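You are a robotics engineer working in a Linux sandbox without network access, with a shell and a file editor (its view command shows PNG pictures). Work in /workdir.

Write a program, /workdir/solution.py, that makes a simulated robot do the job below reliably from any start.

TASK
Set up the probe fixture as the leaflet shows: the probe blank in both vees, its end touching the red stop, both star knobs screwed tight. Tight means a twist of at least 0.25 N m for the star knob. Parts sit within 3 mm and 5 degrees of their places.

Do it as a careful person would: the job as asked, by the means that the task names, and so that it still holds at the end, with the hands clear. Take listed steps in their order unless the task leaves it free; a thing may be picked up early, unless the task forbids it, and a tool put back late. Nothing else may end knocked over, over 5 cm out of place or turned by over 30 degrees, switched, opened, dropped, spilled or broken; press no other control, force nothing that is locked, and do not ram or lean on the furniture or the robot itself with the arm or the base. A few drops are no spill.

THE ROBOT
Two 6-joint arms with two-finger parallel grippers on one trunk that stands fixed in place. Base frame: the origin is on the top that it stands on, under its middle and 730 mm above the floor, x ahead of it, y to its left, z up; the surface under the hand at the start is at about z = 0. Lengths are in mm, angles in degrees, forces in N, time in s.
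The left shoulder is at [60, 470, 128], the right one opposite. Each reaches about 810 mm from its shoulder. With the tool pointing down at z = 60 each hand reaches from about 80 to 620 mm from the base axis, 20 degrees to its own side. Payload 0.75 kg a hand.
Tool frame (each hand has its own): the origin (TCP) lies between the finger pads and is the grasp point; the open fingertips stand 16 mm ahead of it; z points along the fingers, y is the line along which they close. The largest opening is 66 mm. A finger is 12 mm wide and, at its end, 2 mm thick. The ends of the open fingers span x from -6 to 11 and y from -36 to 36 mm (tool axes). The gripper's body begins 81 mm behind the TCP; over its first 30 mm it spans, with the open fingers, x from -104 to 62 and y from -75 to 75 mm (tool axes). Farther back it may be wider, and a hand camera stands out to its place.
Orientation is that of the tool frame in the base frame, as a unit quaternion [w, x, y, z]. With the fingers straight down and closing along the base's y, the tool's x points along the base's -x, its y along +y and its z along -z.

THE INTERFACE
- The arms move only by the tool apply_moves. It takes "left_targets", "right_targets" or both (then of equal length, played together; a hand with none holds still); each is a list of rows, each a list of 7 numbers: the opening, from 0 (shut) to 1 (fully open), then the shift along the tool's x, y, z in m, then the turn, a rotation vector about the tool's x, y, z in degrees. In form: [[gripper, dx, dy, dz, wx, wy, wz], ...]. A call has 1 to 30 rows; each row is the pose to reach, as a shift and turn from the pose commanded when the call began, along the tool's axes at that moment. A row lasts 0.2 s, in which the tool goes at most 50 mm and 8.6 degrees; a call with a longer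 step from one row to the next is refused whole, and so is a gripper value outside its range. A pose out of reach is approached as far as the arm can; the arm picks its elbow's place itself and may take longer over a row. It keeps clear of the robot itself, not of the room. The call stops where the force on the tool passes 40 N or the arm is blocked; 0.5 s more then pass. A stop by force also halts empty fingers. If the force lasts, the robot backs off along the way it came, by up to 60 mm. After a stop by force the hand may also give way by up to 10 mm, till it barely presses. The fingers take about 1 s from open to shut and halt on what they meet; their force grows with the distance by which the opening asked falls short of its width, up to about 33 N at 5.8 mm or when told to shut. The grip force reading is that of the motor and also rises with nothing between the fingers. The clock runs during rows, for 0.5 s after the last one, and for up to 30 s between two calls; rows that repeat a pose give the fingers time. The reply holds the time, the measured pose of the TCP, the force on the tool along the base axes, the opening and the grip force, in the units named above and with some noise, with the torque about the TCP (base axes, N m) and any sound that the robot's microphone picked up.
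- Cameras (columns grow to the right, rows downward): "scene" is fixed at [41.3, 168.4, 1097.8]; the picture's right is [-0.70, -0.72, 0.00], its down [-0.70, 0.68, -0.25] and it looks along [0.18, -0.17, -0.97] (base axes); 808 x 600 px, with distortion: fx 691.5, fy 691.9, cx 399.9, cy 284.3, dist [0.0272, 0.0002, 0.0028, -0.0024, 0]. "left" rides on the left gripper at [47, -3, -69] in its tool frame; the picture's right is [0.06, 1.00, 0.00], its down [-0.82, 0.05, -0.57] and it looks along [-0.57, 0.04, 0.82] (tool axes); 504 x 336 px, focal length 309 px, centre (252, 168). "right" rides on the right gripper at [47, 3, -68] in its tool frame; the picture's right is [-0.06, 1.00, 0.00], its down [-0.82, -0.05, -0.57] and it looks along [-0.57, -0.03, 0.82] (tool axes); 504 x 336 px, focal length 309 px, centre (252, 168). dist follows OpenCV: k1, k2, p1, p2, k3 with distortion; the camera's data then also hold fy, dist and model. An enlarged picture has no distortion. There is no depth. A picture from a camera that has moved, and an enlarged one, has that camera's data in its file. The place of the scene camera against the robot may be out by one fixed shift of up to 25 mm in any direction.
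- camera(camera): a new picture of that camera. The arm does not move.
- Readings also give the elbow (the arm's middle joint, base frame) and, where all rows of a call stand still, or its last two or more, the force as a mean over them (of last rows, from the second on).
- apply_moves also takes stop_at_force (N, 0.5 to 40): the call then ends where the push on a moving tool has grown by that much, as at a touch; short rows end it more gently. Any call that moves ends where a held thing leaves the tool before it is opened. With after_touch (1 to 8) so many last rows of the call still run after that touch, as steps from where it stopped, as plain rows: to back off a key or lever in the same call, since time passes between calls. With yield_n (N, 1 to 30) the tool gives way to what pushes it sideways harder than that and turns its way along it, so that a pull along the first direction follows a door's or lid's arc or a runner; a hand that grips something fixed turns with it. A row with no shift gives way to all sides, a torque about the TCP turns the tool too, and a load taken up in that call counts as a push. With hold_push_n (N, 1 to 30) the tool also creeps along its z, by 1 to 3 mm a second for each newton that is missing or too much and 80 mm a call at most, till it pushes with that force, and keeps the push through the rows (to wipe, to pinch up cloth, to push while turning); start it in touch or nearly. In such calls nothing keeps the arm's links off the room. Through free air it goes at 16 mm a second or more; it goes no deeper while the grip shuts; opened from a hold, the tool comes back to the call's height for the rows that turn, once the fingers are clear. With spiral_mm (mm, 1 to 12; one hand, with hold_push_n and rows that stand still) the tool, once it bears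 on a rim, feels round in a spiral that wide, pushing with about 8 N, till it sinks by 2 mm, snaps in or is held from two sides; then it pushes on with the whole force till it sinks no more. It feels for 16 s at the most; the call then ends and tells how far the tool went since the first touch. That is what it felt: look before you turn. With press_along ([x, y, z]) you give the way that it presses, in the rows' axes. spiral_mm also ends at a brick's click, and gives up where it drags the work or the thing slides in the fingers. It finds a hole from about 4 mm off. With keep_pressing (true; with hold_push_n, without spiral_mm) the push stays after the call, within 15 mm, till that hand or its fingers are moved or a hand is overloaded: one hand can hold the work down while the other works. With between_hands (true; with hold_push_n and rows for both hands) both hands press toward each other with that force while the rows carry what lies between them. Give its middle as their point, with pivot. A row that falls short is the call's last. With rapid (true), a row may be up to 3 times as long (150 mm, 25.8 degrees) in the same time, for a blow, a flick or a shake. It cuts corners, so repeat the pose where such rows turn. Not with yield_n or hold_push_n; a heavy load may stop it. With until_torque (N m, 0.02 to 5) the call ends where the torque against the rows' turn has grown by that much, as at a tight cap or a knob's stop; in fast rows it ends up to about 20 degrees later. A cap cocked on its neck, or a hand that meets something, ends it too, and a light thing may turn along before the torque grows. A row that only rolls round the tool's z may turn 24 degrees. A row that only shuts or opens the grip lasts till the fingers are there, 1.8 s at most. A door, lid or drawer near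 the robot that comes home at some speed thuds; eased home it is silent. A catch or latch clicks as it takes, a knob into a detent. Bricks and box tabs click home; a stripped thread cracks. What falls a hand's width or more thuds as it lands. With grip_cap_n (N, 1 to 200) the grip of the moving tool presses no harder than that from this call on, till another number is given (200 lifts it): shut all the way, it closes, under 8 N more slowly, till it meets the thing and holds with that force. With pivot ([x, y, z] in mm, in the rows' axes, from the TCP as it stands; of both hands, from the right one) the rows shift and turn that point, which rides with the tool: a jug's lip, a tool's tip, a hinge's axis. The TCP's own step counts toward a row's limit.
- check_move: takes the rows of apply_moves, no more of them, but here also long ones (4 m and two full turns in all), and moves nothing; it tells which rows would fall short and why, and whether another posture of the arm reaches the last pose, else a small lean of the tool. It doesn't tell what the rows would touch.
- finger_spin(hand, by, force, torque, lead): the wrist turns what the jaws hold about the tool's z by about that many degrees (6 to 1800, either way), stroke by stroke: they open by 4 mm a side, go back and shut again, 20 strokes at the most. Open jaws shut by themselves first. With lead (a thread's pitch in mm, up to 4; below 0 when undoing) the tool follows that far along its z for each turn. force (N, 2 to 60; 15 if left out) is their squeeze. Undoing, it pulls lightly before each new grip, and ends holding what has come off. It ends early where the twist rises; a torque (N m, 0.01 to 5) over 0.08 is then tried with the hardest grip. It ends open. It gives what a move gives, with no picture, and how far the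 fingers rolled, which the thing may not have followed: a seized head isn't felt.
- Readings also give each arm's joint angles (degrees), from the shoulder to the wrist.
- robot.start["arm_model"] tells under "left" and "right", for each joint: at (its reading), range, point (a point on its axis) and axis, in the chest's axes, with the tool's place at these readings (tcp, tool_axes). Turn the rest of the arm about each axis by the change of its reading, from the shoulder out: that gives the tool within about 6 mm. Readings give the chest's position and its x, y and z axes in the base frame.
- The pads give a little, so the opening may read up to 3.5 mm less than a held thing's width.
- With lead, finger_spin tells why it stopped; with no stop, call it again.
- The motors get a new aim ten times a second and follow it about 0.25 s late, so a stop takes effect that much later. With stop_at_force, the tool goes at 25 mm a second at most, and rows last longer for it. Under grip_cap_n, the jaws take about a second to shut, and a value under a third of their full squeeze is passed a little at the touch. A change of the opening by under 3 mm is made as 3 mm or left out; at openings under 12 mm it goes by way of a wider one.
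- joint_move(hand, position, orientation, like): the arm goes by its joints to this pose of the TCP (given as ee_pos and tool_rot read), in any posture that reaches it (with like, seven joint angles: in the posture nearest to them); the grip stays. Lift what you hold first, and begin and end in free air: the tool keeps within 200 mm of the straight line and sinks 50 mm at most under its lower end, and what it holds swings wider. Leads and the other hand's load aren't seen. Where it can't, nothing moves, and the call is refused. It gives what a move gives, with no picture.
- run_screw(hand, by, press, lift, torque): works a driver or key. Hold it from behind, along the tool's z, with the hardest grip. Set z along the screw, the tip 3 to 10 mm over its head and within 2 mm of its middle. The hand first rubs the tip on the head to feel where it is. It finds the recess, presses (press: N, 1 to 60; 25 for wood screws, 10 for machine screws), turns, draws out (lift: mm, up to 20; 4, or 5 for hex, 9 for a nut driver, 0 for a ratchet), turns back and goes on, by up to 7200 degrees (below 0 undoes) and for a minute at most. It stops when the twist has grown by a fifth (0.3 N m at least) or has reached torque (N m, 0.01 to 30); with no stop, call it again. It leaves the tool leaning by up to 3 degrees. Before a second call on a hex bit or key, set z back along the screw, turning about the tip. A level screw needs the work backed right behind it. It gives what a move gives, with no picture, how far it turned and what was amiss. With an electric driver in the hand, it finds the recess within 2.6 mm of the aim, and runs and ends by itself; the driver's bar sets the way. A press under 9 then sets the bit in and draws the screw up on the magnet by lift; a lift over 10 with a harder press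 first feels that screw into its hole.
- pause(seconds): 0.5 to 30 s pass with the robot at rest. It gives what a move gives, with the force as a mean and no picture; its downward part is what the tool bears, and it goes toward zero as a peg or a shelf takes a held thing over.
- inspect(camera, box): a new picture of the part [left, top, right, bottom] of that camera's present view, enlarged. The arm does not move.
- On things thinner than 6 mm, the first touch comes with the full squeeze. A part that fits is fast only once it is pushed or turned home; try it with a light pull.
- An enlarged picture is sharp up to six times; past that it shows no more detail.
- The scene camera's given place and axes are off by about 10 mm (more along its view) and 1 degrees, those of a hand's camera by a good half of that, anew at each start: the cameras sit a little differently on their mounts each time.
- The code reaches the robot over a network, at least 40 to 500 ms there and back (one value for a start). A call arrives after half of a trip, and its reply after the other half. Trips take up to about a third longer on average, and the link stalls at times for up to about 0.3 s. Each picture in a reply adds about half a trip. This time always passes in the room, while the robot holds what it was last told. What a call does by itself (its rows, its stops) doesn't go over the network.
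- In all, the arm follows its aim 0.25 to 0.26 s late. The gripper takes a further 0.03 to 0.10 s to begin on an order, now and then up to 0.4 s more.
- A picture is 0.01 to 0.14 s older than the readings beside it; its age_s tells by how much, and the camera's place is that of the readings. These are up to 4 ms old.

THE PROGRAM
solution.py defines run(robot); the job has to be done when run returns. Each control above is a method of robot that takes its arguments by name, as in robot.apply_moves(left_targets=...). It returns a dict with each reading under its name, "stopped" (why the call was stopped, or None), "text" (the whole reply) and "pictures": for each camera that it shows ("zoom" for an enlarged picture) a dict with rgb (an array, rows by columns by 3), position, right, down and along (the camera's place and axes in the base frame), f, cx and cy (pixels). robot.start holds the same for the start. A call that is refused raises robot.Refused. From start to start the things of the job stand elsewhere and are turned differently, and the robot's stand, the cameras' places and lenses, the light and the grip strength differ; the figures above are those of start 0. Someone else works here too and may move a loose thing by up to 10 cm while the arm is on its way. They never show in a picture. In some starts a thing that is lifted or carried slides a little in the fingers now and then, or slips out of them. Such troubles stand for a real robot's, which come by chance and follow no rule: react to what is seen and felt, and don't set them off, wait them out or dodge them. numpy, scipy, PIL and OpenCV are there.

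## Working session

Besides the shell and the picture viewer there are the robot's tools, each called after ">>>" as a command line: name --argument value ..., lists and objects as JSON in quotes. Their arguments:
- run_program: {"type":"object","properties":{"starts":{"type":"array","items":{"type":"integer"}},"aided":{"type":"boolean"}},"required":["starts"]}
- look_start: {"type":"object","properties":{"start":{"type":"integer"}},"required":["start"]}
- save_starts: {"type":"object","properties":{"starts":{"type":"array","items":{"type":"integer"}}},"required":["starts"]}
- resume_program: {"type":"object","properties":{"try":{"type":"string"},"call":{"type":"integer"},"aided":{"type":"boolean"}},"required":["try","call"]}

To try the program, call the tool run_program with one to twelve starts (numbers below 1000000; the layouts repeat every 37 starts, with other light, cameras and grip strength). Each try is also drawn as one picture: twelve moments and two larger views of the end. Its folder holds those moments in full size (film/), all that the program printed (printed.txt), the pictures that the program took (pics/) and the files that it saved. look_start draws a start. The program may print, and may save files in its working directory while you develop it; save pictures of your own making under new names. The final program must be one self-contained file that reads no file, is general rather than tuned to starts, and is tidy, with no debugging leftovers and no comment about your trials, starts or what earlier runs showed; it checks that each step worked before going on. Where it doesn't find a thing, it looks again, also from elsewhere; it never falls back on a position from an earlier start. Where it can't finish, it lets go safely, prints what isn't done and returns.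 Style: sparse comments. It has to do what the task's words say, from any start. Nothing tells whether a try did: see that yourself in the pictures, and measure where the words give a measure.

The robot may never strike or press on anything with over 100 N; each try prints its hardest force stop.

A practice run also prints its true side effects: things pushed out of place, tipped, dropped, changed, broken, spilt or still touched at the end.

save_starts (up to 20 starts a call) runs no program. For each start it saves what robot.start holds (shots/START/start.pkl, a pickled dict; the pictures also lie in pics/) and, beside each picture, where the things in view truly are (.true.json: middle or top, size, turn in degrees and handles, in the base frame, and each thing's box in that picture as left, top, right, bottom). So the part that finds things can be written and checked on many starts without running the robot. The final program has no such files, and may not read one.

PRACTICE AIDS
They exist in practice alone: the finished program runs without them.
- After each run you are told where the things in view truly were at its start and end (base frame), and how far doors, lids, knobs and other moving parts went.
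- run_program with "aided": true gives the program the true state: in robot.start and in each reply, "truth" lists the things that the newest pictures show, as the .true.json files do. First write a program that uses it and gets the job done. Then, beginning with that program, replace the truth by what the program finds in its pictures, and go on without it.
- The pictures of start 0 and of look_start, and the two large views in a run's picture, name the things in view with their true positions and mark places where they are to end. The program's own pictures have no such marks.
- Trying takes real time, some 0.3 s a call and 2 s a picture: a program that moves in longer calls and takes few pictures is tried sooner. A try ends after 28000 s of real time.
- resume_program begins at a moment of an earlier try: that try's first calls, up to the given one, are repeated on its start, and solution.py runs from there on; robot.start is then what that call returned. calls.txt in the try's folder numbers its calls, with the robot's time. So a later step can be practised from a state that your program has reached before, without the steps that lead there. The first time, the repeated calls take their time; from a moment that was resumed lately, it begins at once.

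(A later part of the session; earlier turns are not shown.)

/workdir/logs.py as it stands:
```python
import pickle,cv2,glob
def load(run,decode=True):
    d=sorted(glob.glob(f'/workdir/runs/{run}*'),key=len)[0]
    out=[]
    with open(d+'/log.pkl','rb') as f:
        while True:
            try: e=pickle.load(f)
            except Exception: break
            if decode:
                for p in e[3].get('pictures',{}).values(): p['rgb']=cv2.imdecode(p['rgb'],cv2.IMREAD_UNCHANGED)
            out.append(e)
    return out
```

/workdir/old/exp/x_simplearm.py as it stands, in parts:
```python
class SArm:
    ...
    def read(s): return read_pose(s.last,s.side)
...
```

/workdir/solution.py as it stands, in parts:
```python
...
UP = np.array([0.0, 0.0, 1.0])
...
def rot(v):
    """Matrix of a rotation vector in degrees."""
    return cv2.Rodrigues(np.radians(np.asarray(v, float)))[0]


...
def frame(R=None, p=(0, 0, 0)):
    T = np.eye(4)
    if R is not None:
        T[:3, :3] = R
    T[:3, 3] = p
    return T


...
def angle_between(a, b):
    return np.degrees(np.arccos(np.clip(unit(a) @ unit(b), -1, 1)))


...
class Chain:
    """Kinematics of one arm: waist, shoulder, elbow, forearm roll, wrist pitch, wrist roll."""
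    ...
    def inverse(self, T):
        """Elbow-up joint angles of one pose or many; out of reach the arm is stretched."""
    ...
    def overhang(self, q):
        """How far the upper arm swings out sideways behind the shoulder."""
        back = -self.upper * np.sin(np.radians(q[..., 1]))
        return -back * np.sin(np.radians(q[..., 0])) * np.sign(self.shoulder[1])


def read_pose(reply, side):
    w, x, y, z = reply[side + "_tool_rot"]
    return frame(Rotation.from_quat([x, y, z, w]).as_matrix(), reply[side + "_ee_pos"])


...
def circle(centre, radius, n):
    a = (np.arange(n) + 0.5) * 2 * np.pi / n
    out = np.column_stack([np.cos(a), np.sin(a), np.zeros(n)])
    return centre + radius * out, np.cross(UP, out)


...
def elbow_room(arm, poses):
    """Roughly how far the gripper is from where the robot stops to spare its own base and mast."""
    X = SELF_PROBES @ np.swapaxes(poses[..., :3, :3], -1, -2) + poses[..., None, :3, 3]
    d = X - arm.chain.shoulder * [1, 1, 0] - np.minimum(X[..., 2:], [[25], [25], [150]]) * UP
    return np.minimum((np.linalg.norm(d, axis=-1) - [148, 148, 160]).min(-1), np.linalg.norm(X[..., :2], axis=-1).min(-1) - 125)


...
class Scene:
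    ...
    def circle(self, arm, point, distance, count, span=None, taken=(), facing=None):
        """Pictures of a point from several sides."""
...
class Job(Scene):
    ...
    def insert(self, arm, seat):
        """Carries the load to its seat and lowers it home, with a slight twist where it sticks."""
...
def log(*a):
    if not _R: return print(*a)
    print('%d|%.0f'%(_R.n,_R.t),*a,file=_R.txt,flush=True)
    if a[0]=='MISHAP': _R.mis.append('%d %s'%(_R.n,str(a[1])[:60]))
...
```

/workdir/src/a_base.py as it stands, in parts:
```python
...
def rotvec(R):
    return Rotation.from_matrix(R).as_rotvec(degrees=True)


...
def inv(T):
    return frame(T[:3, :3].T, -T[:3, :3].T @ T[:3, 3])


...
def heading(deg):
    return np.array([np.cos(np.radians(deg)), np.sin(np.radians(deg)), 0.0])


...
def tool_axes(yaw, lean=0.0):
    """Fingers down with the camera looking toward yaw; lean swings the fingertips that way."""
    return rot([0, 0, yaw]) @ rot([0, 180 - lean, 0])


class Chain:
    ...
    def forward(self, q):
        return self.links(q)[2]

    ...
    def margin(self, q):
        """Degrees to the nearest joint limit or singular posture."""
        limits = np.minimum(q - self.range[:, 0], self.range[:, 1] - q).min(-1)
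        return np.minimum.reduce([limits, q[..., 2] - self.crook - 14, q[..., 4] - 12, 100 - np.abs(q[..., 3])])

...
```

```bash
cd /workdir && grep -E "spot dowel|examine dowel|plan dowel|SHORT|MISHAP|seated|shut" runs/015_start32/log.txt | cut -c1-330 | head -90
```

```text
19|33 SHORT [] [-19.76 -34.92 128.06  -2.68  97.47 -18.25] [-2.2, 2.6, -1.6]
96|164 spot dowel pin [291. 197.  24.] t0 s0.72 T1; [251. 369.  24.] t0 s0.54 T1; [249. 239.  24.] t0 s0.44 T1; [ 89. 365.  15.] t0 s0.44 T1; [199. 277.  13.] t90 s0.42 T64; [199. 256.  13.] t90 s0.41 T55;
100|200 examine dowel pin [290.61 197.06  23.78] moved [ 0.06  0.13 -0.15] tilt 0 score 0.70 T1
100|200 plan dowel pin left cost 0.2 tilts 10 10  [313.74 -46.53   8.  ]
110|214   shut w 6.6 off -0.1 [ 0.02 -0.    0.03]
126|235   seated dowel pin [ 0.63  0.05 -0.36] tilt 0.2 [0.81 0.6  0.41 0.33 0.3  0.81]
130|244 examine dowel pin [250.73 369.46  23.57] moved [-0.12  0.49 -0.08] tilt 0 score 0.36 T1
132|250 examine dowel pin [250.79 369.34  23.59] moved [-0.07  0.38 -0.06] tilt 0 score 0.61 T1
132|250 plan dowel pin left cost 0.3 tilts 10 10  [285.4  -65.31   8.  ]
141|263   shut w 6.6 off 0.5 [ 0.05  0.   -0.39]
167|300   seated dowel pin [ 0.1   0.06 11.76] tilt 0.3 [0.27 0.19 0.19 0.2  0.2  0.18]
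169|305   seated dowel pin [-0.    0.05 12.06] tilt 0.4 [0.23 0.16 0.19 0.18 0.16 0.15]
173|312 examine dowel pin [288.86 -70.67  37.17] moved [ 2.29 -0.08 -9.25] tilt 0 score 0.77 T0
173|312 plan dowel pin right cost 0.0 tilts 0 0  [285.41 -65.32   8.  ]
183|330   shut w 6.6 off 0.6 [ 0.1  -0.    0.17]
199|352   seated dowel pin [-0.12 -0.15  0.25] tilt 0.1 [0.78 0.75 0.44 0.26 0.35 0.78]
204|365 examine dowel pin [248.97 239.36  23.84] moved [0.09 0.18 0.01] tilt 0 score 0.82 T1
204|365 plan dowel pin left cost 0.0 tilts 0 0  [258.58  36.83   8.  ]
213|380   shut w 6.6 off 0.1 [ 0.01  0.   -0.22]
229|401   seated dowel pin [0.18 0.29 0.3 ] tilt 0.3 [0.72 0.66 0.4  0.21 0.26 0.72]
233|412 examine dowel pin [ 89.53 364.34  15.15] moved [ 0.79 -0.35  0.32] tilt 0 score 0.71 T0
233|412 plan dowel pin left cost 5.4 tilts 40 40  [230.22  18.07   8.  ]
234|418 SHORT ["left hand out of reach, approached as far as the arm can: row 17 (row 17: the arm would meet the robot's body; short by 1.0 mm and 6.0 degrees)"] [-70.57 -10.01 138.79  -5.66  87.81  44.74] [-1.6, 3.4, -0.3]
235|418 MISHAP the left arm fell short
240|425 examine dowel pin [199.51 262.9   12.81] moved [  0.87 -13.74  -0.27] tilt 90 score 0.53 T57
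242|430 examine dowel pin [199.39 267.01  13.3 ] moved [ 0.75 -9.63  0.22] tilt 90 score 0.52 T58
242|430 plan dowel pin left cost 6.0 tilts 45 45  [230.22  18.07   8.  ]
253|451   shut w 0.0 off 0.7 [ 0.4   0.   -0.14]
253|451 MISHAP the fingers did not close on the dowel pin as they should
259|461 examine dowel pin [198.32 248.1   16.51] moved [-0.26 -7.58  3.39] tilt 90 score 0.59 T52
261|466 examine dowel pin [198.11 257.35  18.1 ] moved [-0.47  1.67  4.98] tilt 81 score 0.35 T55
265|477 examine dowel pin [ 89.41 364.22  14.86] moved [-0.11 -0.11 -0.29] tilt 0 score 0.64 T0
265|477 plan dowel pin left cost 6.8 tilts 40 40  [230.22  18.07   8.  ]
266|484 SHORT ["left hand out of reach, approached as far as the arm can: row 22 (row 22: the arm would meet the robot's body; short by 1.0 mm and 9.0 degrees)"] [-58.99  -9.38 138.95 -11.24  88.34  18.46] [0.1, 1.3, -0.5]
267|485 MISHAP the left arm fell short
272|494 examine dowel pin [199.04 278.05  12.9 ] moved [-0.49 11.42 -0.16] tilt 90 score 0.50 T65
274|498 examine dowel pin [198.86 268.78  13.1 ] moved [-0.68  2.16  0.03] tilt 90 score 0.48 T60
274|498 plan dowel pin right cost 6.7 tilts 50 40  [230.22  18.07   8.  ]
284|517   shut w 0.0 off -0.1 [ 0.04 -0.    0.17]
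284|517 MISHAP the fingers did not close on the dowel pin as they should
288|528 SHORT ["left hand out of reach, approached as far as the arm can: row 10 (row 10: the arm would meet the robot's body; short by 7.0 mm and 2.0 degrees)"] [-61.52 -13.78 139.    -7.69  84.27  -3.27] [0.3, 0.2, 1.7]
292|535 examine dowel pin [ 89.15 364.33  14.81] moved [-0.26  0.11 -0.05] tilt 0 score 0.74 T0
292|535 plan dowel pin left cost 7.3 tilts 45 45  [230.22  18.07   8.  ]
293|541 SHORT ["left hand out of reach, approached as far as the arm can: row 15 (row 15: the arm would meet the robot's body; short by 2.0 mm and 7.0 degrees)"] [-76.49  -8.45 138.57  -2.73  88.2   60.  ] [-0.1, 2.1, -0.7]
294|541 MISHAP the left arm fell short
299|548 examine dowel pin [199.16 275.91  13.45] moved [0.24 7.18 0.49] tilt 90 score 0.55 T63
301|553 examine dowel pin [199.11 267.61  13.22] moved [ 0.19 -1.12  0.26] tilt 90 score 0.54 T59
301|553 plan dowel pin left cost 7.6 tilts 45 45  [230.22  18.07   8.  ]
311|569   shut w 0.0 off -3.1 [-0.58  0.    0.73]
311|569 MISHAP the fingers did not close on the dowel pin as they should
317|582 examine dowel pin [ 89.3  364.2   14.91] moved [ 0.15 -0.13  0.1 ] tilt 0 score 0.69 T0
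317|582 plan dowel pin left cost 9.9 tilts 40 40  [230.22  18.07   8.  ]
318|592 SHORT ["left hand out of reach, approached as far as the arm can: row 22 (row 22: the arm would meet the robot's body; short by 1.0 mm and 5.0 degrees)"] [-72.36 -12.73 139.41  -4.5   86.23   3.32] [-0.4, 0.9, 0.3]
319|593 MISHAP the left arm fell short
324|601 examine dowel pin [196.76 255.14  12.88] moved [ -2.37 -12.45  -0.33] tilt 90 score 0.57 T56
326|606 examine dowel pin [199.55 276.61  13.05] moved [ 0.41  9.02 -0.16] tilt 90 score 0.45 T63
326|606 plan dowel pin left cost 9.7 tilts 40 50 relay [131. 171.   0.]
335|624   shut w 0.0 off -0.6 [ 0.33  0.   -0.15]
335|624 MISHAP the fingers did not close on the dowel pin as they should
341|635 examine dowel pin [ 89.42 364.3   14.81] moved [ 0.12  0.1  -0.1 ] tilt 0 score 0.70 T0
341|635 plan dowel pin left cost 12.9 tilts 40 40  [230.22  18.07   8.  ]
342|643 SHORT ["left hand out of reach, approached as far as the arm can: row 7 (row 7: the arm would meet the robot's body; short by 1.0 mm and 3.0 degrees)"] [-57.2  -12.34 140.43 -11.74  81.42 125.48] [-2.1, 2.7, -1.1]
343|644 MISHAP the left arm fell short
348|651 examine dowel pin [200.99 276.56  14.51] moved [1.32 0.26 1.47] tilt 93 score 0.57 T62
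350|656 examine dowel pin [198.3  255.46  14.16] moved [ -1.37 -20.84   1.12] tilt 90 score 0.57 T55
350|656 plan dowel pin left cost 11.4 tilts 0 0 relay [381.    16.     3.95]
353|666 MISHAP the dowel pin is no longer where it was
358|676 examine dowel pin [ 89.47 363.94  15.06] moved [ 0.05 -0.36  0.25] tilt 0 score 0.72 T0
358|676 plan dowel pin left cost 11.8 tilts 40 40  [230.22  18.07   8.  ]
359|685 SHORT ["left hand out of reach, approached as far as the arm can: row 17 (row 17: the arm would meet the robot's body; short by 1.0 mm and 7.0 degrees)"] [-70.3   -9.43 138.59  -5.92  87.5   44.54] [-1.3, 2.8, -0.9]
360|686 MISHAP the left arm fell short
365|695 examine dowel pin [198.76 268.83  12.72] moved [ 0.46 13.37 -1.44] tilt 90 score 0.62 T60
367|700 examine dowel pin [198.77 268.84  12.75] moved [ 0.47 13.38 -1.42] tilt 90 score 0.63 T60
367|700 plan dowel pin left cost 11.6 tilts 0 0 relay [381.    16.     3.95]
370|711 MISHAP the dowel pin is no longer where it was
375|721 examine dowel pin [ 89.42 363.84  15.04] moved [-0.06 -0.1  -0.02] tilt 0 score 0.61 T1
375|721 plan dowel pin left cost 13.8 tilts 40 40  [230.22  18.07   8.  ]
376|728 SHORT ["left hand out of reach, approached as far as the arm can: row 3 (row 3: the arm would meet the robot's body; short by 2.0 mm and 4.0 degrees)"] [-60.3  -13.78 140.94  -9.84  79.82 155.86] [0.8, 0.8, 0.9]
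377|729 MISHAP the left arm fell short
382|737 examine dowel pin [200.34 270.59  13.04] moved [1.57 1.75 0.29] tilt 90 score 0.44 T59
384|741 examine dowel pin [198.58 263.36  14.06] moved [-0.19 -5.48  1.31] tilt 85 score 0.49 T57
384|741 plan dowel pin left cost 5.2 tilts 35 50  [230.22  18.07   8.  ]
387|746 MISHAP the dowel pin is no longer where it was
392|757 examine dowel pin [ 89.31 364.2   14.97] moved [-0.11  0.36 -0.06] tilt 0 score 0.70 T0
392|757 plan dowel pin left cost 16.6 tilts 45 45  [230.22  18.07   8.  ]
393|764 SHORT ["left hand out of reach, approached as far as the arm can: row 6 (row 6: the arm would meet the robot's body; short by 1.0 mm and 5.0 degrees)"] [-60.73 -13.05 140.57  -9.42  80.61 132.52] [-1.3, 2.7, -0.8]
394|764 MISHAP the left arm fell short
399|772 examine dowel pin [200.35 279.38  11.2 ] moved [ 1.77 16.02 -2.86] tilt 90 score 0.53 T65
401|777 examine dowel pin [198.29 269.66  14.18] moved [-0.28  6.29  0.12] tilt 89 score 0.58 T60
401|777 plan dowel pin left cost 6.7 tilts 39 50  [230.22  18.07   8.  ]
```

```bash
cd /workdir && export OMP_NUM_THREADS=1 && cat > tmp/q8.py <<'E'
import sys; sys.path.insert(0,'/workdir')
from logs import load
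exec(open('/workdir/solution.py').read())
for run in ('015_start32','015_start28','015_start16'):
    L=[e for e in load(run,False) if not e[1].startswith('note')]
    st=L[0][3]
    ch={s:Chain(st['arm_model'][s],np.array(st['chest position'])) for s in('left','right')}
    class A: pass
    print(run, ch['left'].shoulder, ch['left'].upper, ch['left'].fore, ch['left'].hand, ch['left'].crook)
    for p,e in zip(L,L[1:]):
        t=e[3].get('text','')
        if 'short by' in t or "fall short" in t:
            side='left' if 'left_targets' in e[2] else 'right'
            T=read_pose(e[3],side); a=A(); a.chain=ch[side]
            q=ch[side].inverse(T)
            d=T[:3,3]-ch[side].shoulder
            print(e[0],e[1],len(e[2][side+'_targets']),'q',q.round(0),'r %.0f z %.0f tilt %.0f room %.0f'%(np.hypot(*d[:2]),T[2,3],angle_between(T[:3,2],-UP),elbow_room(a,T)), [l for l in t.split('\n') if 'short' in l][0][-130:])
E
python tmp/q8.py; ls an3*.py; sed -n 1,60p an33.py
```

```text
015_start32 [ 59.9 470.2 128. ] 305.91949921507126 300.0550116228689 199.71024009799797 11.215409250438885
234 apply_moves 24 q [-71. -10. 139.  -6.  88.  45.] r 123 z 86 tilt 37 room 27  of reach, approached as far as the arm can: row 17 (row 17: the arm would meet the robot's body; short by 1.0 mm and 6.0 degrees)
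266 apply_moves 27 q [-59.  -9. 139. -11.  88.  18.] r 127 z 88 tilt 39 room 24  of reach, approached as far as the arm can: row 22 (row 22: the arm would meet the robot's body; short by 1.0 mm and 9.0 degrees)
288 apply_moves 12 q [-62. -14. 139.  -8.  84.  -3.] r 137 z 88 tilt 30 room 31  of reach, approached as far as the arm can: row 10 (row 10: the arm would meet the robot's body; short by 7.0 mm and 2.0 degrees)
293 apply_moves 23 q [-76.  -8. 139.  -3.  88.  60.] r 121 z 84 tilt 38 room 20  of reach, approached as far as the arm can: row 15 (row 15: the arm would meet the robot's body; short by 2.0 mm and 7.0 degrees)
318 apply_moves 30 q [-72. -13. 139.  -5.  86.   3.] r 125 z 87 tilt 33 room 29  of reach, approached as far as the arm can: row 22 (row 22: the arm would meet the robot's body; short by 1.0 mm and 5.0 degrees)
342 apply_moves 25 q [-57. -12. 140. -12.  81. 125.] r 140 z 78 tilt 31 room 13 ut of reach, approached as far as the arm can: row 7 (row 7: the arm would meet the robot's body; short by 1.0 mm and 3.0 degrees)
359 apply_moves 24 q [-70.  -9. 139.  -6.  88.  45.] r 125 z 85 tilt 37 room 28  of reach, approached as far as the arm can: row 17 (row 17: the arm would meet the robot's body; short by 1.0 mm and 7.0 degrees)
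376 apply_moves 20 q [-60. -14. 141. -10.  80. 156.] r 141 z 77 tilt 28 room 17 ut of reach, approached as far as the arm can: row 3 (row 3: the arm would meet the robot's body; short by 2.0 mm and 4.0 degrees)
393 apply_moves 30 q [-61. -13. 141.  -9.  81. 133.] r 139 z 77 tilt 29 room 13 ut of reach, approached as far as the arm can: row 6 (row 6: the arm would meet the robot's body; short by 1.0 mm and 5.0 degrees)
015_start28 [ 60.  470.  127.9] 305.90910414696714 299.9361432038494 199.81000975927105 11.233410667888572
015_start16 [ 60.  470.2 128. ] 305.8725551598247 299.9622642933607 199.72213197339946 11.20683968471279ls: cannot access 'an3*.py': No such file or directory
sed: can't read an33.py: No such file or directory
```

```bash
cd /workdir && export OMP_NUM_THREADS=1 && ls; ls old | head -80; cat > tmp/q8.py <<'E'
import sys; sys.path.insert(0,'/workdir')
from logs import load
exec(open('/workdir/solution.py').read())
for run in ('015_start32',):
    L=[e for e in load(run,False) if not e[1].startswith('note')]
    st=L[0][3]
    ch={s:Chain(st['arm_model'][s],np.array(st['chest position'])) for s in('left','right')}
    class A: pass
    for p,e in zip(L,L[1:]):
        if e[0] in (19,): print(e[3]['text'][:1200], e[3]['stopped'])
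        if e[0] in (234,288):
            print(e[3]['text'][-700:])
            T=read_pose(e[3],'left'); a=A(); a.chain=ch['left']
            rows=np.array(e[2]['left_targets']); T0=read_pose(p[3],'left')
            for r in rows:
                T=T0@frame(rot(r[4:]),r[1:4]*1000); q=a.chain.inverse(T); d=T[:3,3]-a.chain.shoulder
                print(q.round(0),'r %.0f z %.0f tilt %.0f room %.0f'%(np.hypot(*d[:2]),T[2,3],angle_between(T[:3,2],-UP),elbow_room(a,T)))
E
python tmp/q8.py
```

```text
an_kf.py
an_move.py
an_move2.py
an_move3.py
build.py
cal1.py
common.py
det0.py
det1.py
det2.py
dims.py
dims2.py
ed.py
ev_cal.py
ev_gauge.py
ev_gauge0.py
fits.py
lint.py
logs.py
mk_gauge.py
mont.py
old
pics
plot.py
replay.py
replay_old.py
runs
shots
shots.py
show.py
solution.py
src
st_in.py
start0
t1.py
t_all.py
t_gap.py
t_knob.py
t_knob2.py
tmp
tr.py
tr2.py
an
exp
src_1330
src_1530
src_v1
time_s: 32.7
left_ee_pos: [188.4, 414.2, 195.6]
left_tool_rot: [-0.095, 0.014, 0.995, 0.008]
left_ft_force: [-2.2, 2.6, -1.6]
left_mean force: [4.14, -1.59, 0.72]
left_ft_torque: [0.04, 0.06, 0.05]
left_width: 66.1
left_gripper_force: 0.1
left_joint angles: [19.7, -34.9, 0.0, 128.1, 2.7, 97.5, 18.2]
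left_elbow: [-56.1, 512.0, 407.8]
right_ee_pos: [320.2, -429.6, 217.2]
right_tool_rot: [-0.003, -0.002, 1.0, -0.002]
right_ft_force: [-0.1, -0.3, -1.1]
right_mean force: [-0.68, -1.22, 0.83]
right_ft_torque: [0.01, -0.08, -0.03]
right_width: 66.1
right_gripper_force: 0.0
right_joint angles: [8.9, -17.8, 0.0, 110.7, -0.1, 87.6, 8.7]
right_elbow: [25.1, -475.1, 432.0]
left joints allow a turn about the tool's z of: [190.0, -150.0]
the left upper arm leant on something, up to 19 N
chest position: [-0.1, 0.2, 128.0]
chest axes: [[1.0, 0.0001, 0.0], [-0.0001, 1.0, 0.0], [0.0, 0.0, 1.0]]
stops so far: 1
stopped in row 16 (left hand): the arm was blocked; the commanded pose is now the measured one stopped in row 16 (left hand): the arm was blocked; the commanded pose is now the measured one
 angles: [70.6, -10.1, 0.0, 138.8, 5.6, 87.9, -44.7]
left_elbow: [61.8, 464.1, 434.0]
left hand out of reach, approached as far as the arm can: row 17 (row 17: the arm would meet the robot's body; short by 1.0 mm and 6.0 degrees)
right_ee_pos: [318.2, -424.4, 223.3]
right_tool_rot: [0.004, 0.041, 0.999, 0.022]
right_ft_force: [0.1, 0.3, -0.3]
right_ft_torque: [0.03, -0.01, 0.02]
right_width: 66.1
right_gripper_force: 0.2
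right_joint angles: [8.2, -18.9, 0.0, 110.5, 2.4, 87.6, 12.8]
right_elbow: [20.0, -476.0, 430.8]
left joints allow a turn about the tool's z of: [130.0, -220.0]
chest position: [-0.1, 0.2, 128.0]
chest axes: [[1.0, 0.0, 0.0], [0.0, 1.0, 0.0], [0.0, 0.0, 1.0]]
stops so far: 1Traceback (most recent call last):
  File "/workdir/tmp/q8.py", line 14, in <module>
    rows=np.array(e[2]['left_targets']); T0=read_pose(p[3],'left')
                                            ~~~~~~~~~^^^^^^^^^^^^^
  File "<string>", line 131, in read_pose
KeyError: 'left_tool_rot'
```

```bash
cd /workdir && export OMP_NUM_THREADS=1 && cat > tmp/q9.py <<'E'
import sys,glob,os,pickle; sys.path.insert(0,'/workdir')
from logs import load
exec(open('/workdir/solution.py').read())
for d in sorted(glob.glob('/workdir/runs/*')):
    run=os.path.basename(d)
    if not os.path.exists(d+'/log.pkl'): continue
    try: L=[e for e in load(run,False) if not e[1].startswith('note')]
    except Exception as x: continue
    st=L[0][3]
    if 'arm_model' not in st: continue
    ch={s:Chain(st['arm_model'][s],np.array(st['chest position'])) for s in('left','right')}
    best={}
    for e in L[1:]:
        t=e[3].get('text','')
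        if 'left_tool_rot' not in e[3]: continue
        for side in ch:
            q=ch[side].inverse(read_pose(e[3],side)); o=ch[side].overhang(q)
            if o>best.get(side,(-99,))[0]: best[side]=(round(o),q[:3].round())
        for l in t.split('\n'):
            if 'leant' in l or 'touched' in l or 'struck' in l:
                side='left' if 'left' in l else 'right'
                q=ch[side].inverse(read_pose(e[3],side))
                print('   ',run,e[0],l[:70],q.round(),'over %.0f'%ch[side].overhang(q),e[3][side+'_elbow'])
    if int(run[:3])>=7 and int(run.split('start')[1].split('_')[0])%37 in (11,16,24,28,32,35): print(run,best)
E
python tmp/q9.py 2>&1 | cut -c1-220 | head -60
```

```text
    007_start11 78 the left upper arm leant on something, up to 48 N [-38. -26. 136.   2.  71.   3.] over 84 [-3.0, 520.0, 422.9]
    007_start11 79 the left upper arm leant on something, up to 18 N [-38. -26. 136.   2.  71.   3.] over 84 [-3.0, 520.0, 422.9]
    007_start11 82 the left upper arm leant on something, up to 38 N [-40. -25. 135.   2.  71.   6.] over 84 [3.1, 518.0, 425.1]
    007_start11 90 the left upper arm leant on something, up to 48 N [-46. -23. 136.   2.  72. -29.] over 88 [14.9, 517.0, 426.9]
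    007_start11 98 the left upper arm leant on something, up to 7 N [  7. -45. 147.   4.  79.   4.] over -27 [-108.0, 448.9, 382.9]
    007_start11 122 the left upper arm leant on something, up to 127 N [  -6.  -47.  134.    1.   92. -160.] over 23 [-117.9, 488.9, 376.1]
    007_start11 123 the left upper arm leant on something, up to 62 N [  -6.  -47.  134.    5.   92. -164.] over 23 [-117.9, 488.9, 376.1]
    007_start11 124 the left upper arm leant on something, up to 25 N [  -6.  -47.  134.    1.   92. -161.] over 23 [-118.0, 488.0, 376.2]
007_start11 {'left': (88, array([-47., -23., 136.])), 'right': (65, array([ 34., -22., 118.]))}
007_start16 {'left': (66, array([-34., -23., 117.])), 'right': (64, array([ 34., -22., 118.]))}
007_start28 {'left': (64, array([-34., -22., 117.])), 'right': (65, array([ 34., -22., 118.]))}
007_start32 {'left': (71, array([-32., -26., 137.])), 'right': (97, array([ 46., -26., 139.]))}
    015_start16 11 the left upper arm leant on something, up to 31 N [-12. -32. 128.  10.  83. 106.] over 35 [-47.0, 493.8, 414.0]
    015_start16 13 the left upper arm leant on something, up to 15 N [-7.  1. 96. 10. 84. 82.] over -0 [121.9, 462.0, 427.2]
    015_start16 19 the left upper arm leant on something, up to 45 N [-26. -29. 121.  -2.  96. -14.] over 65 [-22.1, 511.0, 420.2]
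015_start16 {'right': (54, array([ 16., -39., 130.])), 'left': (66, array([-27., -29., 121.]))}
    015_start28 19 the left upper arm leant on something, up to 33 N [-19. -37. 130.  -3.  97. -19.] over 60 [-66.0, 513.0, 403.1]
    015_start28 21 the left upper arm leant on something, up to 38 N [-71.  -2.  99.  -9.  86. -70.] over 11 [76.0, 424.0, 429.9]
015_start28 {'left': (63, array([-101.,  -12.,  123.])), 'right': (61, array([ 19., -38., 130.]))}
    015_start32 19 the left upper arm leant on something, up to 19 N [-20. -35. 128.  -3.  97. -18.] over 59 [-56.1, 512.0, 407.8]
    015_start32 20 the left upper arm leant on something, up to 6 N [-20. -35. 128.  -3.  97. -18.] over 59 [-56.0, 511.0, 407.7]
    015_start32 21 the left upper arm leant on something, up to 7 N [-71.  -2. 100.  -9.  86. -70.] over 10 [76.0, 422.9, 429.8]
015_start32 {'left': (90, array([-70., -18., 136.])), 'right': (58, array([ 18., -37., 129.]))}
```

```bash
cd /workdir && ls runs/015_start32 runs/015_start32/film | head -40; ls old/an old/exp; cat runs/015_start32/*.txt | grep -i -E "leant|side effect|ram" | head
```

```text
runs/015_start32:
calls.txt
film
film.png
log.pkl
log.txt
pics
printed.txt
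solution.py
trace.pkl

runs/015_start32/film:
00_0s.png
01_33s.png
02_56s.png
03_100s.png
04_135s.png
05_196s.png
06_250s.png
07_312s.png
08_385s.png
09_541s.png
10_670s.png
11_792s.png
old/an:
an1.py
an10.py
an11.py
an12.py
an13.py
an14.py
an15.py
an16.py
an17.py
an18.py
an19.py
an2.py
an20.py
an21.py
an22.py
an23.py
an24.py
an25.py
an26.py
an27.py
an28.py
an29.py
an3.py
an30.py
an31.py
an32.py
an33.py
an34.py
an35.py
an36.py
an37.py
an38.py
an4.py
an5.py
an6.py
an7.py
an8.py
an9.py

old/exp:
x_exp1.py
x_exp2.py
x_exp3.py
x_exp4.py
x_exp5.py
x_exp6.py
x_simplearm.py
```

```bash
cd /workdir && python - <<'E'
from PIL import Image
import glob
a=[Image.open(p).convert('RGB') for p in ['runs/015_start32/film/01_33s.png','runs/015_start16/film/00_0s.png']]
print([i.size for i in a])
W=sum(i.size[0] for i in a); H=max(i.size[1] for i in a)
m=Image.new('RGB',(W,H)); x=0
for i in a: m.paste(i,(x,0)); x+=i.size[0]
m.save('tmp/m.png')
E
```

```text
[(640, 400), (640, 400)]
```

View /workdir/tmp/m.png

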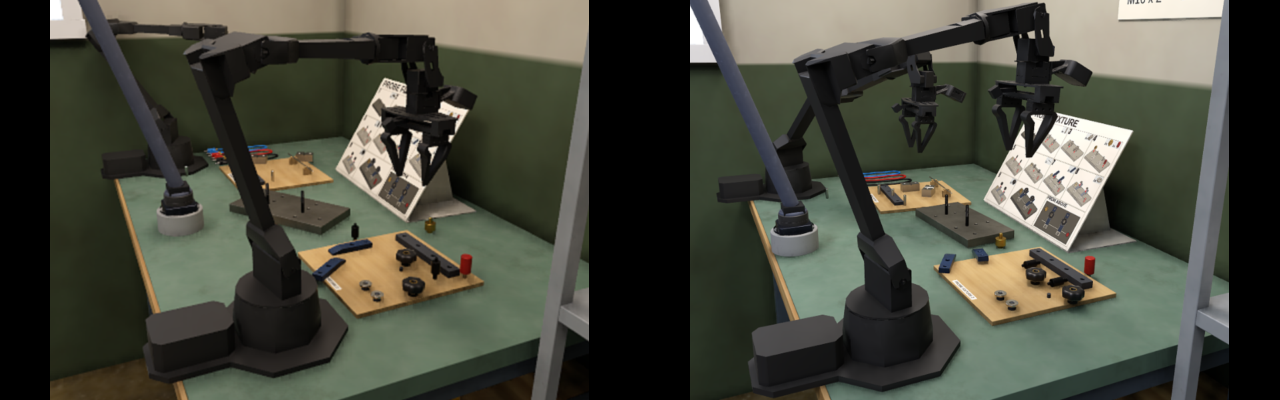

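```bash
cd /workdir && export OMP_NUM_THREADS=1 && cat plot.py | head -30; cat > tmp/q10.py <<'E'
import sys,glob,os,pickle; sys.path.insert(0,'/workdir')
from logs import load
exec(open('/workdir/solution.py').read())
ims=[]
for run in ['007_start11','007_start16','007_start28','007_start32','015_start16','015_start28','015_start32','015_start0']:
    L=[e for e in load(run,False) if not e[1].startswith('note')]
    st=L[0][3]; ch=Chain(st['arm_model']['left'],np.array(st['chest position']))
    im=np.full((330,400,3),255,np.uint8)
    def px(q):
        b=-300*np.sin(np.radians(q[1])); x=60-b*np.cos(np.radians(q[0])); y=470-b*np.sin(np.radians(q[0]))
        return int((x+200)*1.3),int((620-y)*1.3)
    for y in (470,500,520,540,560): cv2.line(im,(0,int((620-y)*1.3)),(400,int((620-y)*1.3)),(220,220,220)); cv2.putText(im,str(y),(370,int((620-y)*1.3)),0,.35,(0,0,0))
    for x in (-150,-100,-50,0,60): cv2.line(im,(int((x+200)*1.3),0),(int((x+200)*1.3),330),(220,220,220)); cv2.putText(im,str(x),(int((x+200)*1.3),325),0,.35,(0,0,0))
    T0=read_pose(st,'left')
    for e in L[1:]:
        if 'left_tool_rot' not in e[3]: continue
        T1=read_pose(e[3],'left')
        if e[1]=='apply_moves' and 'left_targets' in e[2]:
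            hit='leant' in e[3]['text']
            qs=[ch.inverse(T0)]+[ch.inverse(T0@frame(rot(r[4:]),np.array(r[1:4])*1000)) for r in e[2]['left_targets']]
            if e[3]['stopped']: qs=qs[:1+int(e[3]['stopped'].split('row ')[1].split()[0])] if 'row ' in e[3]['stopped'] else qs
            cv2.polylines(im,[np.array([px(q) for q in qs])],False,(0,0,255) if hit else (0,150,0))
            if hit and e[3]['stopped']: cv2.circle(im,px(ch.inverse(T1)),3,(255,0,0),-1)
        T0=T1
    cv2.putText(im,run,(5,12),0,.45,(0,0,0)); ims.append(im)
cv2.imwrite('/workdir/tmp/m.png',np.vstack([np.hstack(ims[:4]),np.hstack(ims[4:])]))
E
python tmp/q10.py
```

```text
import numpy as np,cv2
COL=[(200,0,0),(0,0,220),(0,150,0),(200,120,0),(150,0,150),(0,150,150),(0,0,0)]
def plot(series,size=(420,300),title='',line=False,xl=None,yl=None):
    W,H=size; im=np.full((H,W,3),255,np.uint8)
    xs=np.concatenate([np.asarray(s[0],float) for s in series]); ys=np.concatenate([np.asarray(s[1],float) for s in series])
    x0,x1=xl or (xs.min(),xs.max()+1e-6); y0,y1=yl or (ys.min(),ys.max()+1e-6)
    P=lambda x,y:(int(35+(x-x0)/(x1-x0)*(W-45)),int(H-20-(y-y0)/(y1-y0)*(H-40)))
    def ticks(a,b):
        s=10**np.floor(np.log10((b-a)/3)); s*=[1,2,5,10][int(np.searchsorted([1.5,3.5,7.5],(b-a)/4/s))]; return np.arange(np.ceil(a/s)*s,b,s)
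    for t in ticks(x0,x1): cv2.line(im,P(t,y0),P(t,y1),(225,225,225)); cv2.putText(im,'%g'%round(t,4),(P(t,y0)[0]-8,H-5),0,.35,(0,0,0))
    for t in ticks(y0,y1): cv2.line(im,P(x0,t),P(x1,t),(225,225,225)); cv2.putText(im,'%g'%round(t,4),(2,P(x0,t)[1]+3),0,.35,(0,0,0))
    for k,s in enumerate(series):
        pts=[P(x,y) for x,y in zip(s[0],s[1])]
        for i,p in enumerate(pts):
            cv2.circle(im,p,2,COL[k%7],-1)
            if line and i: cv2.line(im,pts[i-1],p,COL[k%7],1,16)
    cv2.putText(im,title,(40,13),0,.45,(0,0,0)); return im
```

View /workdir/tmp/m.png

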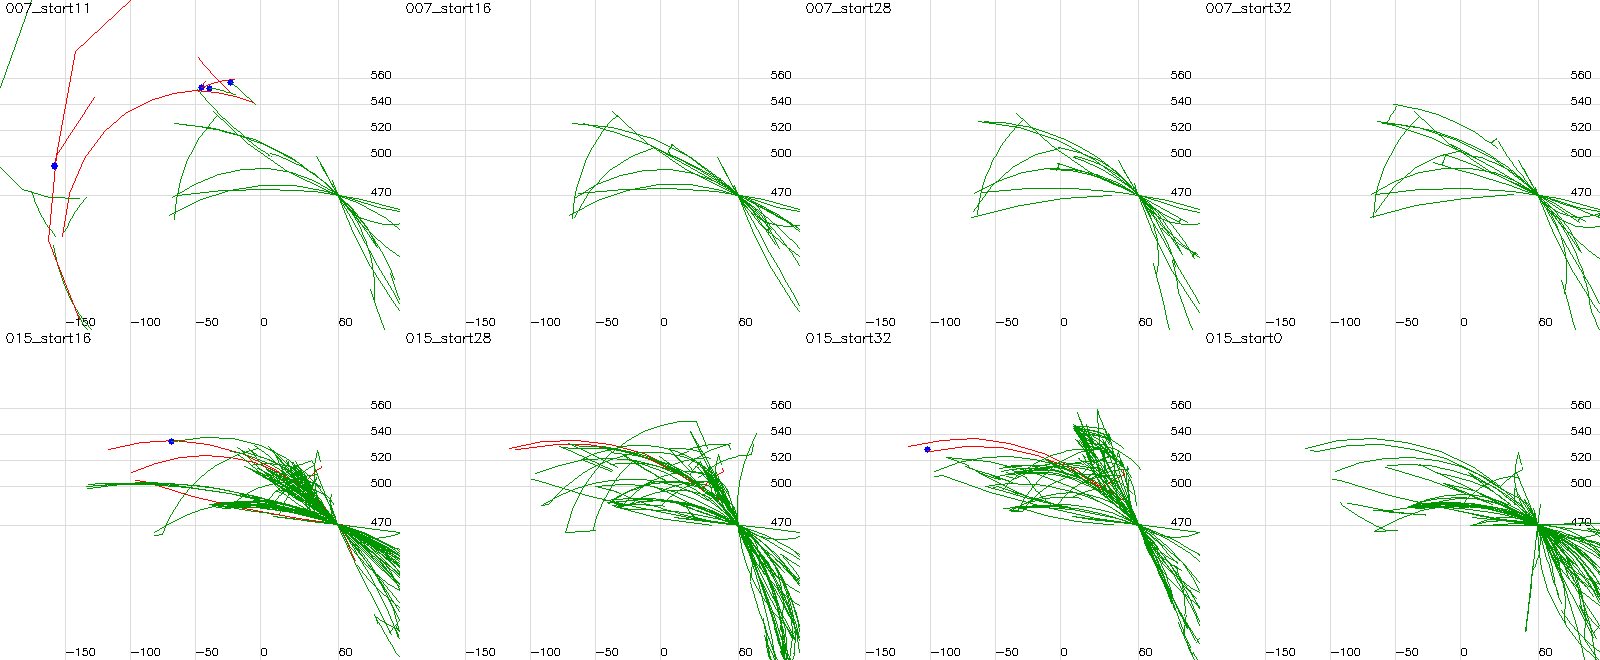

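```bash
cd /workdir && export OMP_NUM_THREADS=1 && cat > tmp/q8.py <<'E'
import sys; sys.path.insert(0,'/workdir')
from logs import load
exec(open('/workdir/solution.py').read())
for run in ('015_start32',):
    L=[e for e in load(run,False) if not e[1].startswith('note')]
    st=L[0][3]
    ch={s:Chain(st['arm_model'][s],np.array(st['chest position'])) for s in('left','right')}
    class A: pass
    last=None
    for e in L:
        if e[0] in (234,288,342):
            a=A(); a.chain=ch['left']; print(e[0])
            rows=np.array(e[2]['left_targets']); T0=last
            for i,r in list(enumerate(rows))[-10 if e[0]!=342 else 3:][:10]:
                T=T0@frame(rot(r[4:]),r[1:4]*1000); q=a.chain.inverse(T); d=T[:3,3]-a.chain.shoulder
                print(i+1,q.round(0),'r %.0f z %.0f tilt %.0f room %.0f'%(np.hypot(*d[:2]),T[2,3],angle_between(T[:3,2],-UP),elbow_room(a,T)))
        if 'left_tool_rot' in e[3]: last=read_pose(e[3],'left')
E
python tmp/q8.py; cat old/an/an33.py | head -50; cat old/exp/x_exp6.py | head -70
```

```text
234
15 [-69. -11. 138.  -6.  88.  55.] r 130 z 91 tilt 35 room 31
16 [-70. -10. 138.  -6.  88.  46.] r 128 z 90 tilt 36 room 32
17 [-71. -10. 138.  -5.  89.  38.] r 127 z 90 tilt 37 room 33
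18 [-72.  -9. 138.  -5.  89.  29.] r 125 z 90 tilt 38 room 34
19 [-73.  -9. 138.  -4.  90.  20.] r 124 z 89 tilt 39 room 34
20 [-74.  -8. 138.  -4.  90.  11.] r 122 z 89 tilt 40 room 31
21 [-75.  -8. 137.  -3.  90.   3.] r 121 z 89 tilt 40 room 29
22 [-75.  -6. 139.  -3.  88.   3.] r 117 z 78 tilt 41 room 20
23 [-75.  -6. 139.  -3.  88.   3.] r 117 z 78 tilt 41 room 20
24 [-75.  -6. 139.  -3.  88.   3.] r 117 z 78 tilt 41 room 20
288
3 [-19. -17. 117.  -6.  88.  -6.] r 238 z 181 tilt 11 room 135
4 [-26. -16. 120.  -7.  87.  -6.] r 225 z 164 tilt 14 room 121
5 [-32. -16. 124.  -7.  87.  -5.] r 212 z 148 tilt 17 room 107
6 [-38. -15. 127.  -7.  86.  -5.] r 198 z 133 tilt 20 room 93
7 [-44. -14. 130.  -8.  86.  -4.] r 182 z 119 tilt 23 room 78
8 [-51. -14. 133.  -8.  85.  -3.] r 166 z 106 tilt 26 room 63
9 [-57. -13. 137.  -8.  85.  -3.] r 149 z 95 tilt 29 room 44
10 [-63. -13. 140.  -9.  84.  -2.] r 132 z 85 tilt 33 room 24
11 [-63. -13. 140.  -9.  84.  -2.] r 132 z 85 tilt 33 room 24
12 [-63. -13. 140.  -9.  84.  -2.] r 132 z 85 tilt 33 room 24
342
4 [-57. -14. 140. -12.  81. 146.] r 146 z 82 tilt 29 room 20
5 [-57. -13. 140. -12.  81. 138.] r 145 z 82 tilt 30 room 18
6 [-57. -13. 140. -12.  82. 130.] r 144 z 82 tilt 31 room 17
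7 [-57. -13. 140. -12.  82. 122.] r 143 z 82 tilt 31 room 17
8 [-57. -12. 140. -12.  82. 114.] r 141 z 81 tilt 32 room 17
9 [-57. -12. 140. -12.  83. 106.] r 140 z 81 tilt 32 room 18
10 [-57. -12. 140. -12.  83.  98.] r 139 z 81 tilt 33 room 19
11 [-57. -11. 140. -12.  84.  90.] r 138 z 81 tilt 34 room 20
12 [-58. -11. 140. -12.  84.  82.] r 137 z 81 tilt 34 room 22
13 [-58. -10. 140. -12.  84.  74.] r 136 z 81 tilt 35 room 24
import pickle,sys
exec(open('src/a_base.py').read())
np.set_printoptions(suppress=True,linewidth=200,precision=1,threshold=sys.maxsize)
model,chest,out=pickle.load(open('runs/011_start7/check.pkl','rb'))
ch={h:Chain(model[h],np.array(chest)) for h in ('left','right')}
R,free=pickle.load(open('tmp/selfcol.pkl','rb'))
R=R[R[:,1]>1]
near=[('left' if r[0] else 'right',r[2:8]) for r in R if r[4]>125]
F=[(h,q) for h,q in free if q[2]>133]
def prep(S):
    T=np.array([ch[h].forward(q) for h,q in S]); T[:,:2,3]-=np.array([ch[h].shoulder[:2] for h,q in S]); Q=np.array([q for h,q in S])
    top=np.array([rot([0,0,q[0]])@rot([0,q[1],0])@UP for q in Q]); return T,top,Q
A,B=prep(near),prep(F[::2])
def seg(X,a,b):
    d=b-a; t=np.clip(((X-a)*d).sum(-1)/(d*d).sum(-1),0,1); return np.linalg.norm(X-a-t[...,None]*d,axis=-1)
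from scipy.optimize import minimize
def parts(p,S):
    T,top,Q=S
    pts=np.array([[0,0,0],[p[0],0,p[1]],[p[2],p[3],p[4]],[p[2],-p[3],p[4]],[p[5],0,p[6]]]); X=pts@T[:,:3,:3].transpose(0,2,1)+T[:,None,:3,3]
    r=np.array([p[8],p[9],p[10],p[10],p[11]])
    base=seg(X,np.array([0,0,-50.]),np.array([0,0,p[7]]))-r-p[13]
    up=seg(X,np.array([0,0,128.]),(128*UP+top*300)[:,None])-r-p[12]
    return np.concatenate([base,up],1)
def m(p,S): return parts(p,S).min(1)
def loss(p): return np.mean(np.sqrt(1+(m(p,A)+4)**2))+20*np.mean(np.maximum(-m(p,B),0))
for k in range(5):
    p0=np.array([-70,-100,0,45,-95,40,-90,50,30,30,30,30,40,90.])+np.random.randn(14)*8
    r=minimize(loss,p0,method='Powell',options=dict(maxfev=5000)); print('%.1f'%r.fun,r.x,np.percentile(m(r.x,A),[0,5,50,95,99,100]),np.percentile(m(r.x,B),[0,1,5]),np.bincount(parts(r.x,A).argmin(1)))

def run(robot):
    robot = Rec(robot)
    job = Job(robot)
    for arm in job.arms[::-1]:
        arm.rebase(); job.park(arm)
    arm = job.arms[0]
    for step, reps, zero in ((0.03,1,0),(0.12,1,0),(0.12,4,0),(0.5,1,1),(0.5,4,1),(1.0,1,1)):
        job.travel(arm, frame(tool_axes(-40), [300, 250, 300]))
        arm.send([arm.aim + 1, arm.aim + 2, arm.aim + 3])
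        out=[]
        for k in range(20 if step<1 else 12):
            arm.send([arm.aim + step] * reps)
            a=arm.q-arm.aim
            if zero: arm.send([arm.aim])
            out.append(np.r_[a,arm.q-arm.aim-a])
        note('exp',step=step,reps=reps,out=np.array(out))
    finish()
```

```bash
cd /workdir && export OMP_NUM_THREADS=1 && cat old/an/an32.py | head -40; grep -n "check_move" -B25 -A10 runs/011_start7/solution.py | tail -60; python - <<'E'
import pickle
m,c,out=pickle.load(open('runs/011_start7/check.pkl','rb'))
print(len(out)); 
k=0
for o in out:
    if 'body' in str(o[-1]): print(str(o[-1])[:900]); k+=1
    if k>1: break
E
```

```text
import pickle,sys
exec(open('src/a_base.py').read())
np.set_printoptions(suppress=True,linewidth=200,precision=1,threshold=sys.maxsize)
model,chest,out=pickle.load(open('runs/011_start7/check.pkl','rb'))
ch={h:Chain(model[h],np.array(chest)) for h in ('left','right')}
R,free=pickle.load(open('tmp/selfcol.pkl','rb'))
R=R[R[:,1]>1]
hit=[('left' if r[0] else 'right',r[2:8]) for r in R]
def feats(h,q):
    c=ch[h]; o,a,T=c.links(q); return T,c.shoulder
near=[(h,q) for h,q in hit if q[2]>125]; pole=[(h,q) for h,q in hit if q[2]<=125]
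print(len(near),len(pole))
# in waist frame
def wf(h,q):
    q=q.copy(); q[0]=0; T=ch[h].forward(q); T[:2,3]-=ch[h].shoulder[:2]; return T
TN=np.array([wf(h,q) for h,q in near]); TF=np.array([wf(h,q) for h,q in free if q[2]>125])
print(len(TF))
from scipy.optimize import minimize
def dist(T,pts,ztop):
    X=pts@T[:,:3,:3].transpose(0,2,1)+T[:,None,:3,3]
    return np.hypot(np.hypot(X[...,0],X[...,1]),np.maximum(X[...,2]-ztop,0))
for z in (0,-30,-60,-90,-120,-150,-200):
    d=dist(TN,np.array([[0,0,z]],float),128)[:,0]; f=dist(TF,np.array([[0,0,z]],float),128)[:,0]
    print(z,np.percentile(d,[0,5,50,95,100]),np.percentile(f,[0,1,5]))
def model_(p,T):
    pts=np.array([[0,0,0],[p[0],0,p[1]],[p[2],p[3],p[4]],[p[2],-p[3],p[4]],[p[5],0,p[6]]])
    d=dist(T,pts,p[7])-np.array([p[8],p[9],p[10],p[10],p[11]])
    return d.min(1)
def loss(p): return np.mean(np.sqrt(1+(model_(p,TN)+4)**2))+20*np.mean(np.maximum(-model_(p,TF),0))
best=None
for k in range(6):
    p0=np.array([-70,-100,0,45,-95,40,-90,128,90,120,120,110.])+np.random.randn(12)*10
    r=minimize(loss,p0,method='Powell',options=dict(maxfev=4000)); print(r.fun,r.x,np.percentile(model_(r.x,TN),[0,5,50,95,99,100]),np.percentile(model_(r.x,TF),[0,1,5]))
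TP=np.array([ch[h].forward(q) for h,q in pole]); 
for z in (0,-60,-100,-200):
    print(z,np.percentile(dist(TP,np.array([[0,0,z]],float),900)[:,0],[0,5,50,95,100]))
130-def read_pose(reply, side):
131-    w, x, y, z = reply[side + "_tool_rot"]
132-    return frame(Rotation.from_quat([x, y, z, w]).as_matrix(), reply[side + "_ee_pos"])
133-
134-
135-import pickle,re
136-def quat(R):
137-    x,y,z,w=Rotation.from_matrix(R).as_quat(); return [w,x,y,z]
138-def run(robot):
139-    H=('left','right'); rng=np.random.default_rng(3); out=[]
140-    ch={h:Chain(robot.start['arm_model'][h],np.array(robot.start['chest position'])) for h in H}; aim={}
141-    for h,sg in (('right',-1),('left',1)):
142-        aim[h]=frame(tool_axes(0),[330,450*sg,220]); robot.joint_move(hand=h,position=aim[h][:3,3].tolist(),orientation=quat(aim[h][:3,:3]))
143-    for i in range(700):
144-        h=H[i%2]; c=ch[h]; sg=np.sign(c.shoulder[1])
145-        if i<520:
146-            az=-sg*rng.uniform(-15,85); z=rng.choice([25,45,70,110,160]); R=rot([0,0,az])@rot(rng.normal(0,16,3)*[1,1,0])@tool_axes(rng.uniform(-165,165))
147-            P=[frame(R,c.shoulder*[1,1,0]+heading(az)*r+UP*z) for r in np.arange(300,70,-8.)]
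148-        else:
149-            z=rng.choice([25,70,130]); y=rng.uniform(-120,220)*sg; R=rot([0,0,-sg*70])@rot(rng.normal(0,16,3)*[1,1,0])@tool_axes(rng.uniform(-165,165))
150-            P=[frame(R,[x,y,z]) for x in np.arange(260,30,-8.)]
151-        q=c.inverse(np.array(P))
152-        if c.margin(q[0])<4: continue
153-        mid=c.forward((c.inverse(aim[h])+q[0])/2); P=[mid]+P
154-        rows=[[1,*((inv(aim[h])@T)[:3,3]/1000).tolist(),*rotvec((inv(aim[h])@T)[:3,:3]).tolist()] for T in P]
155:        try: t=robot.check_move(**{h+'_targets':rows})['text']
156-        except robot.Refused as e: t='REFUSED '+str(e)
157-        out.append((h,np.array(P),t))
158-    pickle.dump((robot.start['arm_model'],robot.start['chest position'],out),open('check.pkl','wb'))
650
left hand would fall short: row 20, 21, 22, 23, 24, 25, 26, 27, 28, 29, 30 (row 20: the arm would meet the robot's body; short by 3.0 mm and 0.0 degrees; no clear posture reaches the last pose from here)
right hand would fall short: row 18, 19, 20, 21, 22, 23, 24, 25, 26, 27, 28, 29, 30 (row 18: the arm would meet the robot's body; short by 7.0 mm and 0.0 degrees; no clear posture reaches the last pose from here)
```

```bash
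cd /workdir && cat src/a_base.py > solution.py && cat >> solution.py <<'E'

import pickle
def quat(R):
    x,y,z,w=Rotation.from_matrix(R).as_quat(); return [w,x,y,z]
def run(robot):
    H=('left','right'); rng=np.random.default_rng(int(robot.start['pictures']['left']['rgb'].sum())); out=[]
    ch={h:Chain(robot.start['arm_model'][h],np.array(robot.start['chest position'])) for h in H}; aim={}
    for h,sg in (('right',-1),('left',1)):
        aim[h]=frame(tool_axes(0),[330,450*sg,220]); robot.joint_move(hand=h,position=aim[h][:3,3].tolist(),orientation=quat(aim[h][:3,:3]))
    t0=time.time()
    for i in range(700):
        if time.time()-t0>300: break
        h=H[i%2]; c=ch[h]; sg=np.sign(c.shoulder[1]); g=float(rng.choice([0.25,1]))
        az=-sg*rng.uniform(0,85); z=rng.uniform(5,170)
        R=rot([0,0,az])@rot([rng.normal(0,14),rng.uniform(5,60),0])@tool_axes(rng.uniform(-160,160))
        P=[frame(R,c.shoulder*[1,1,0]+heading(az)*r+UP*z) for r in np.arange(205,60,-5.)]
        q=c.inverse(np.array(P))
        if c.margin(q[0])<4: continue
        mid=c.forward((c.inverse(aim[h])+q[0])/2); P=[mid]+P
        rows=[[g,*((inv(aim[h])@T)[:3,3]/1000).tolist(),*rotvec((inv(aim[h])@T)[:3,:3]).tolist()] for T in P]
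        try: t=robot.check_move(**{h+'_targets':rows})['text']
        except robot.Refused as e: t='REFUSED '+str(e)
        out.append((h,np.array(P),t,g))
    pickle.dump((robot.start['arm_model'],robot.start['chest position'],out),open('check.pkl','wb'))
    print(len(out))
E
```

```text
(no output)
```

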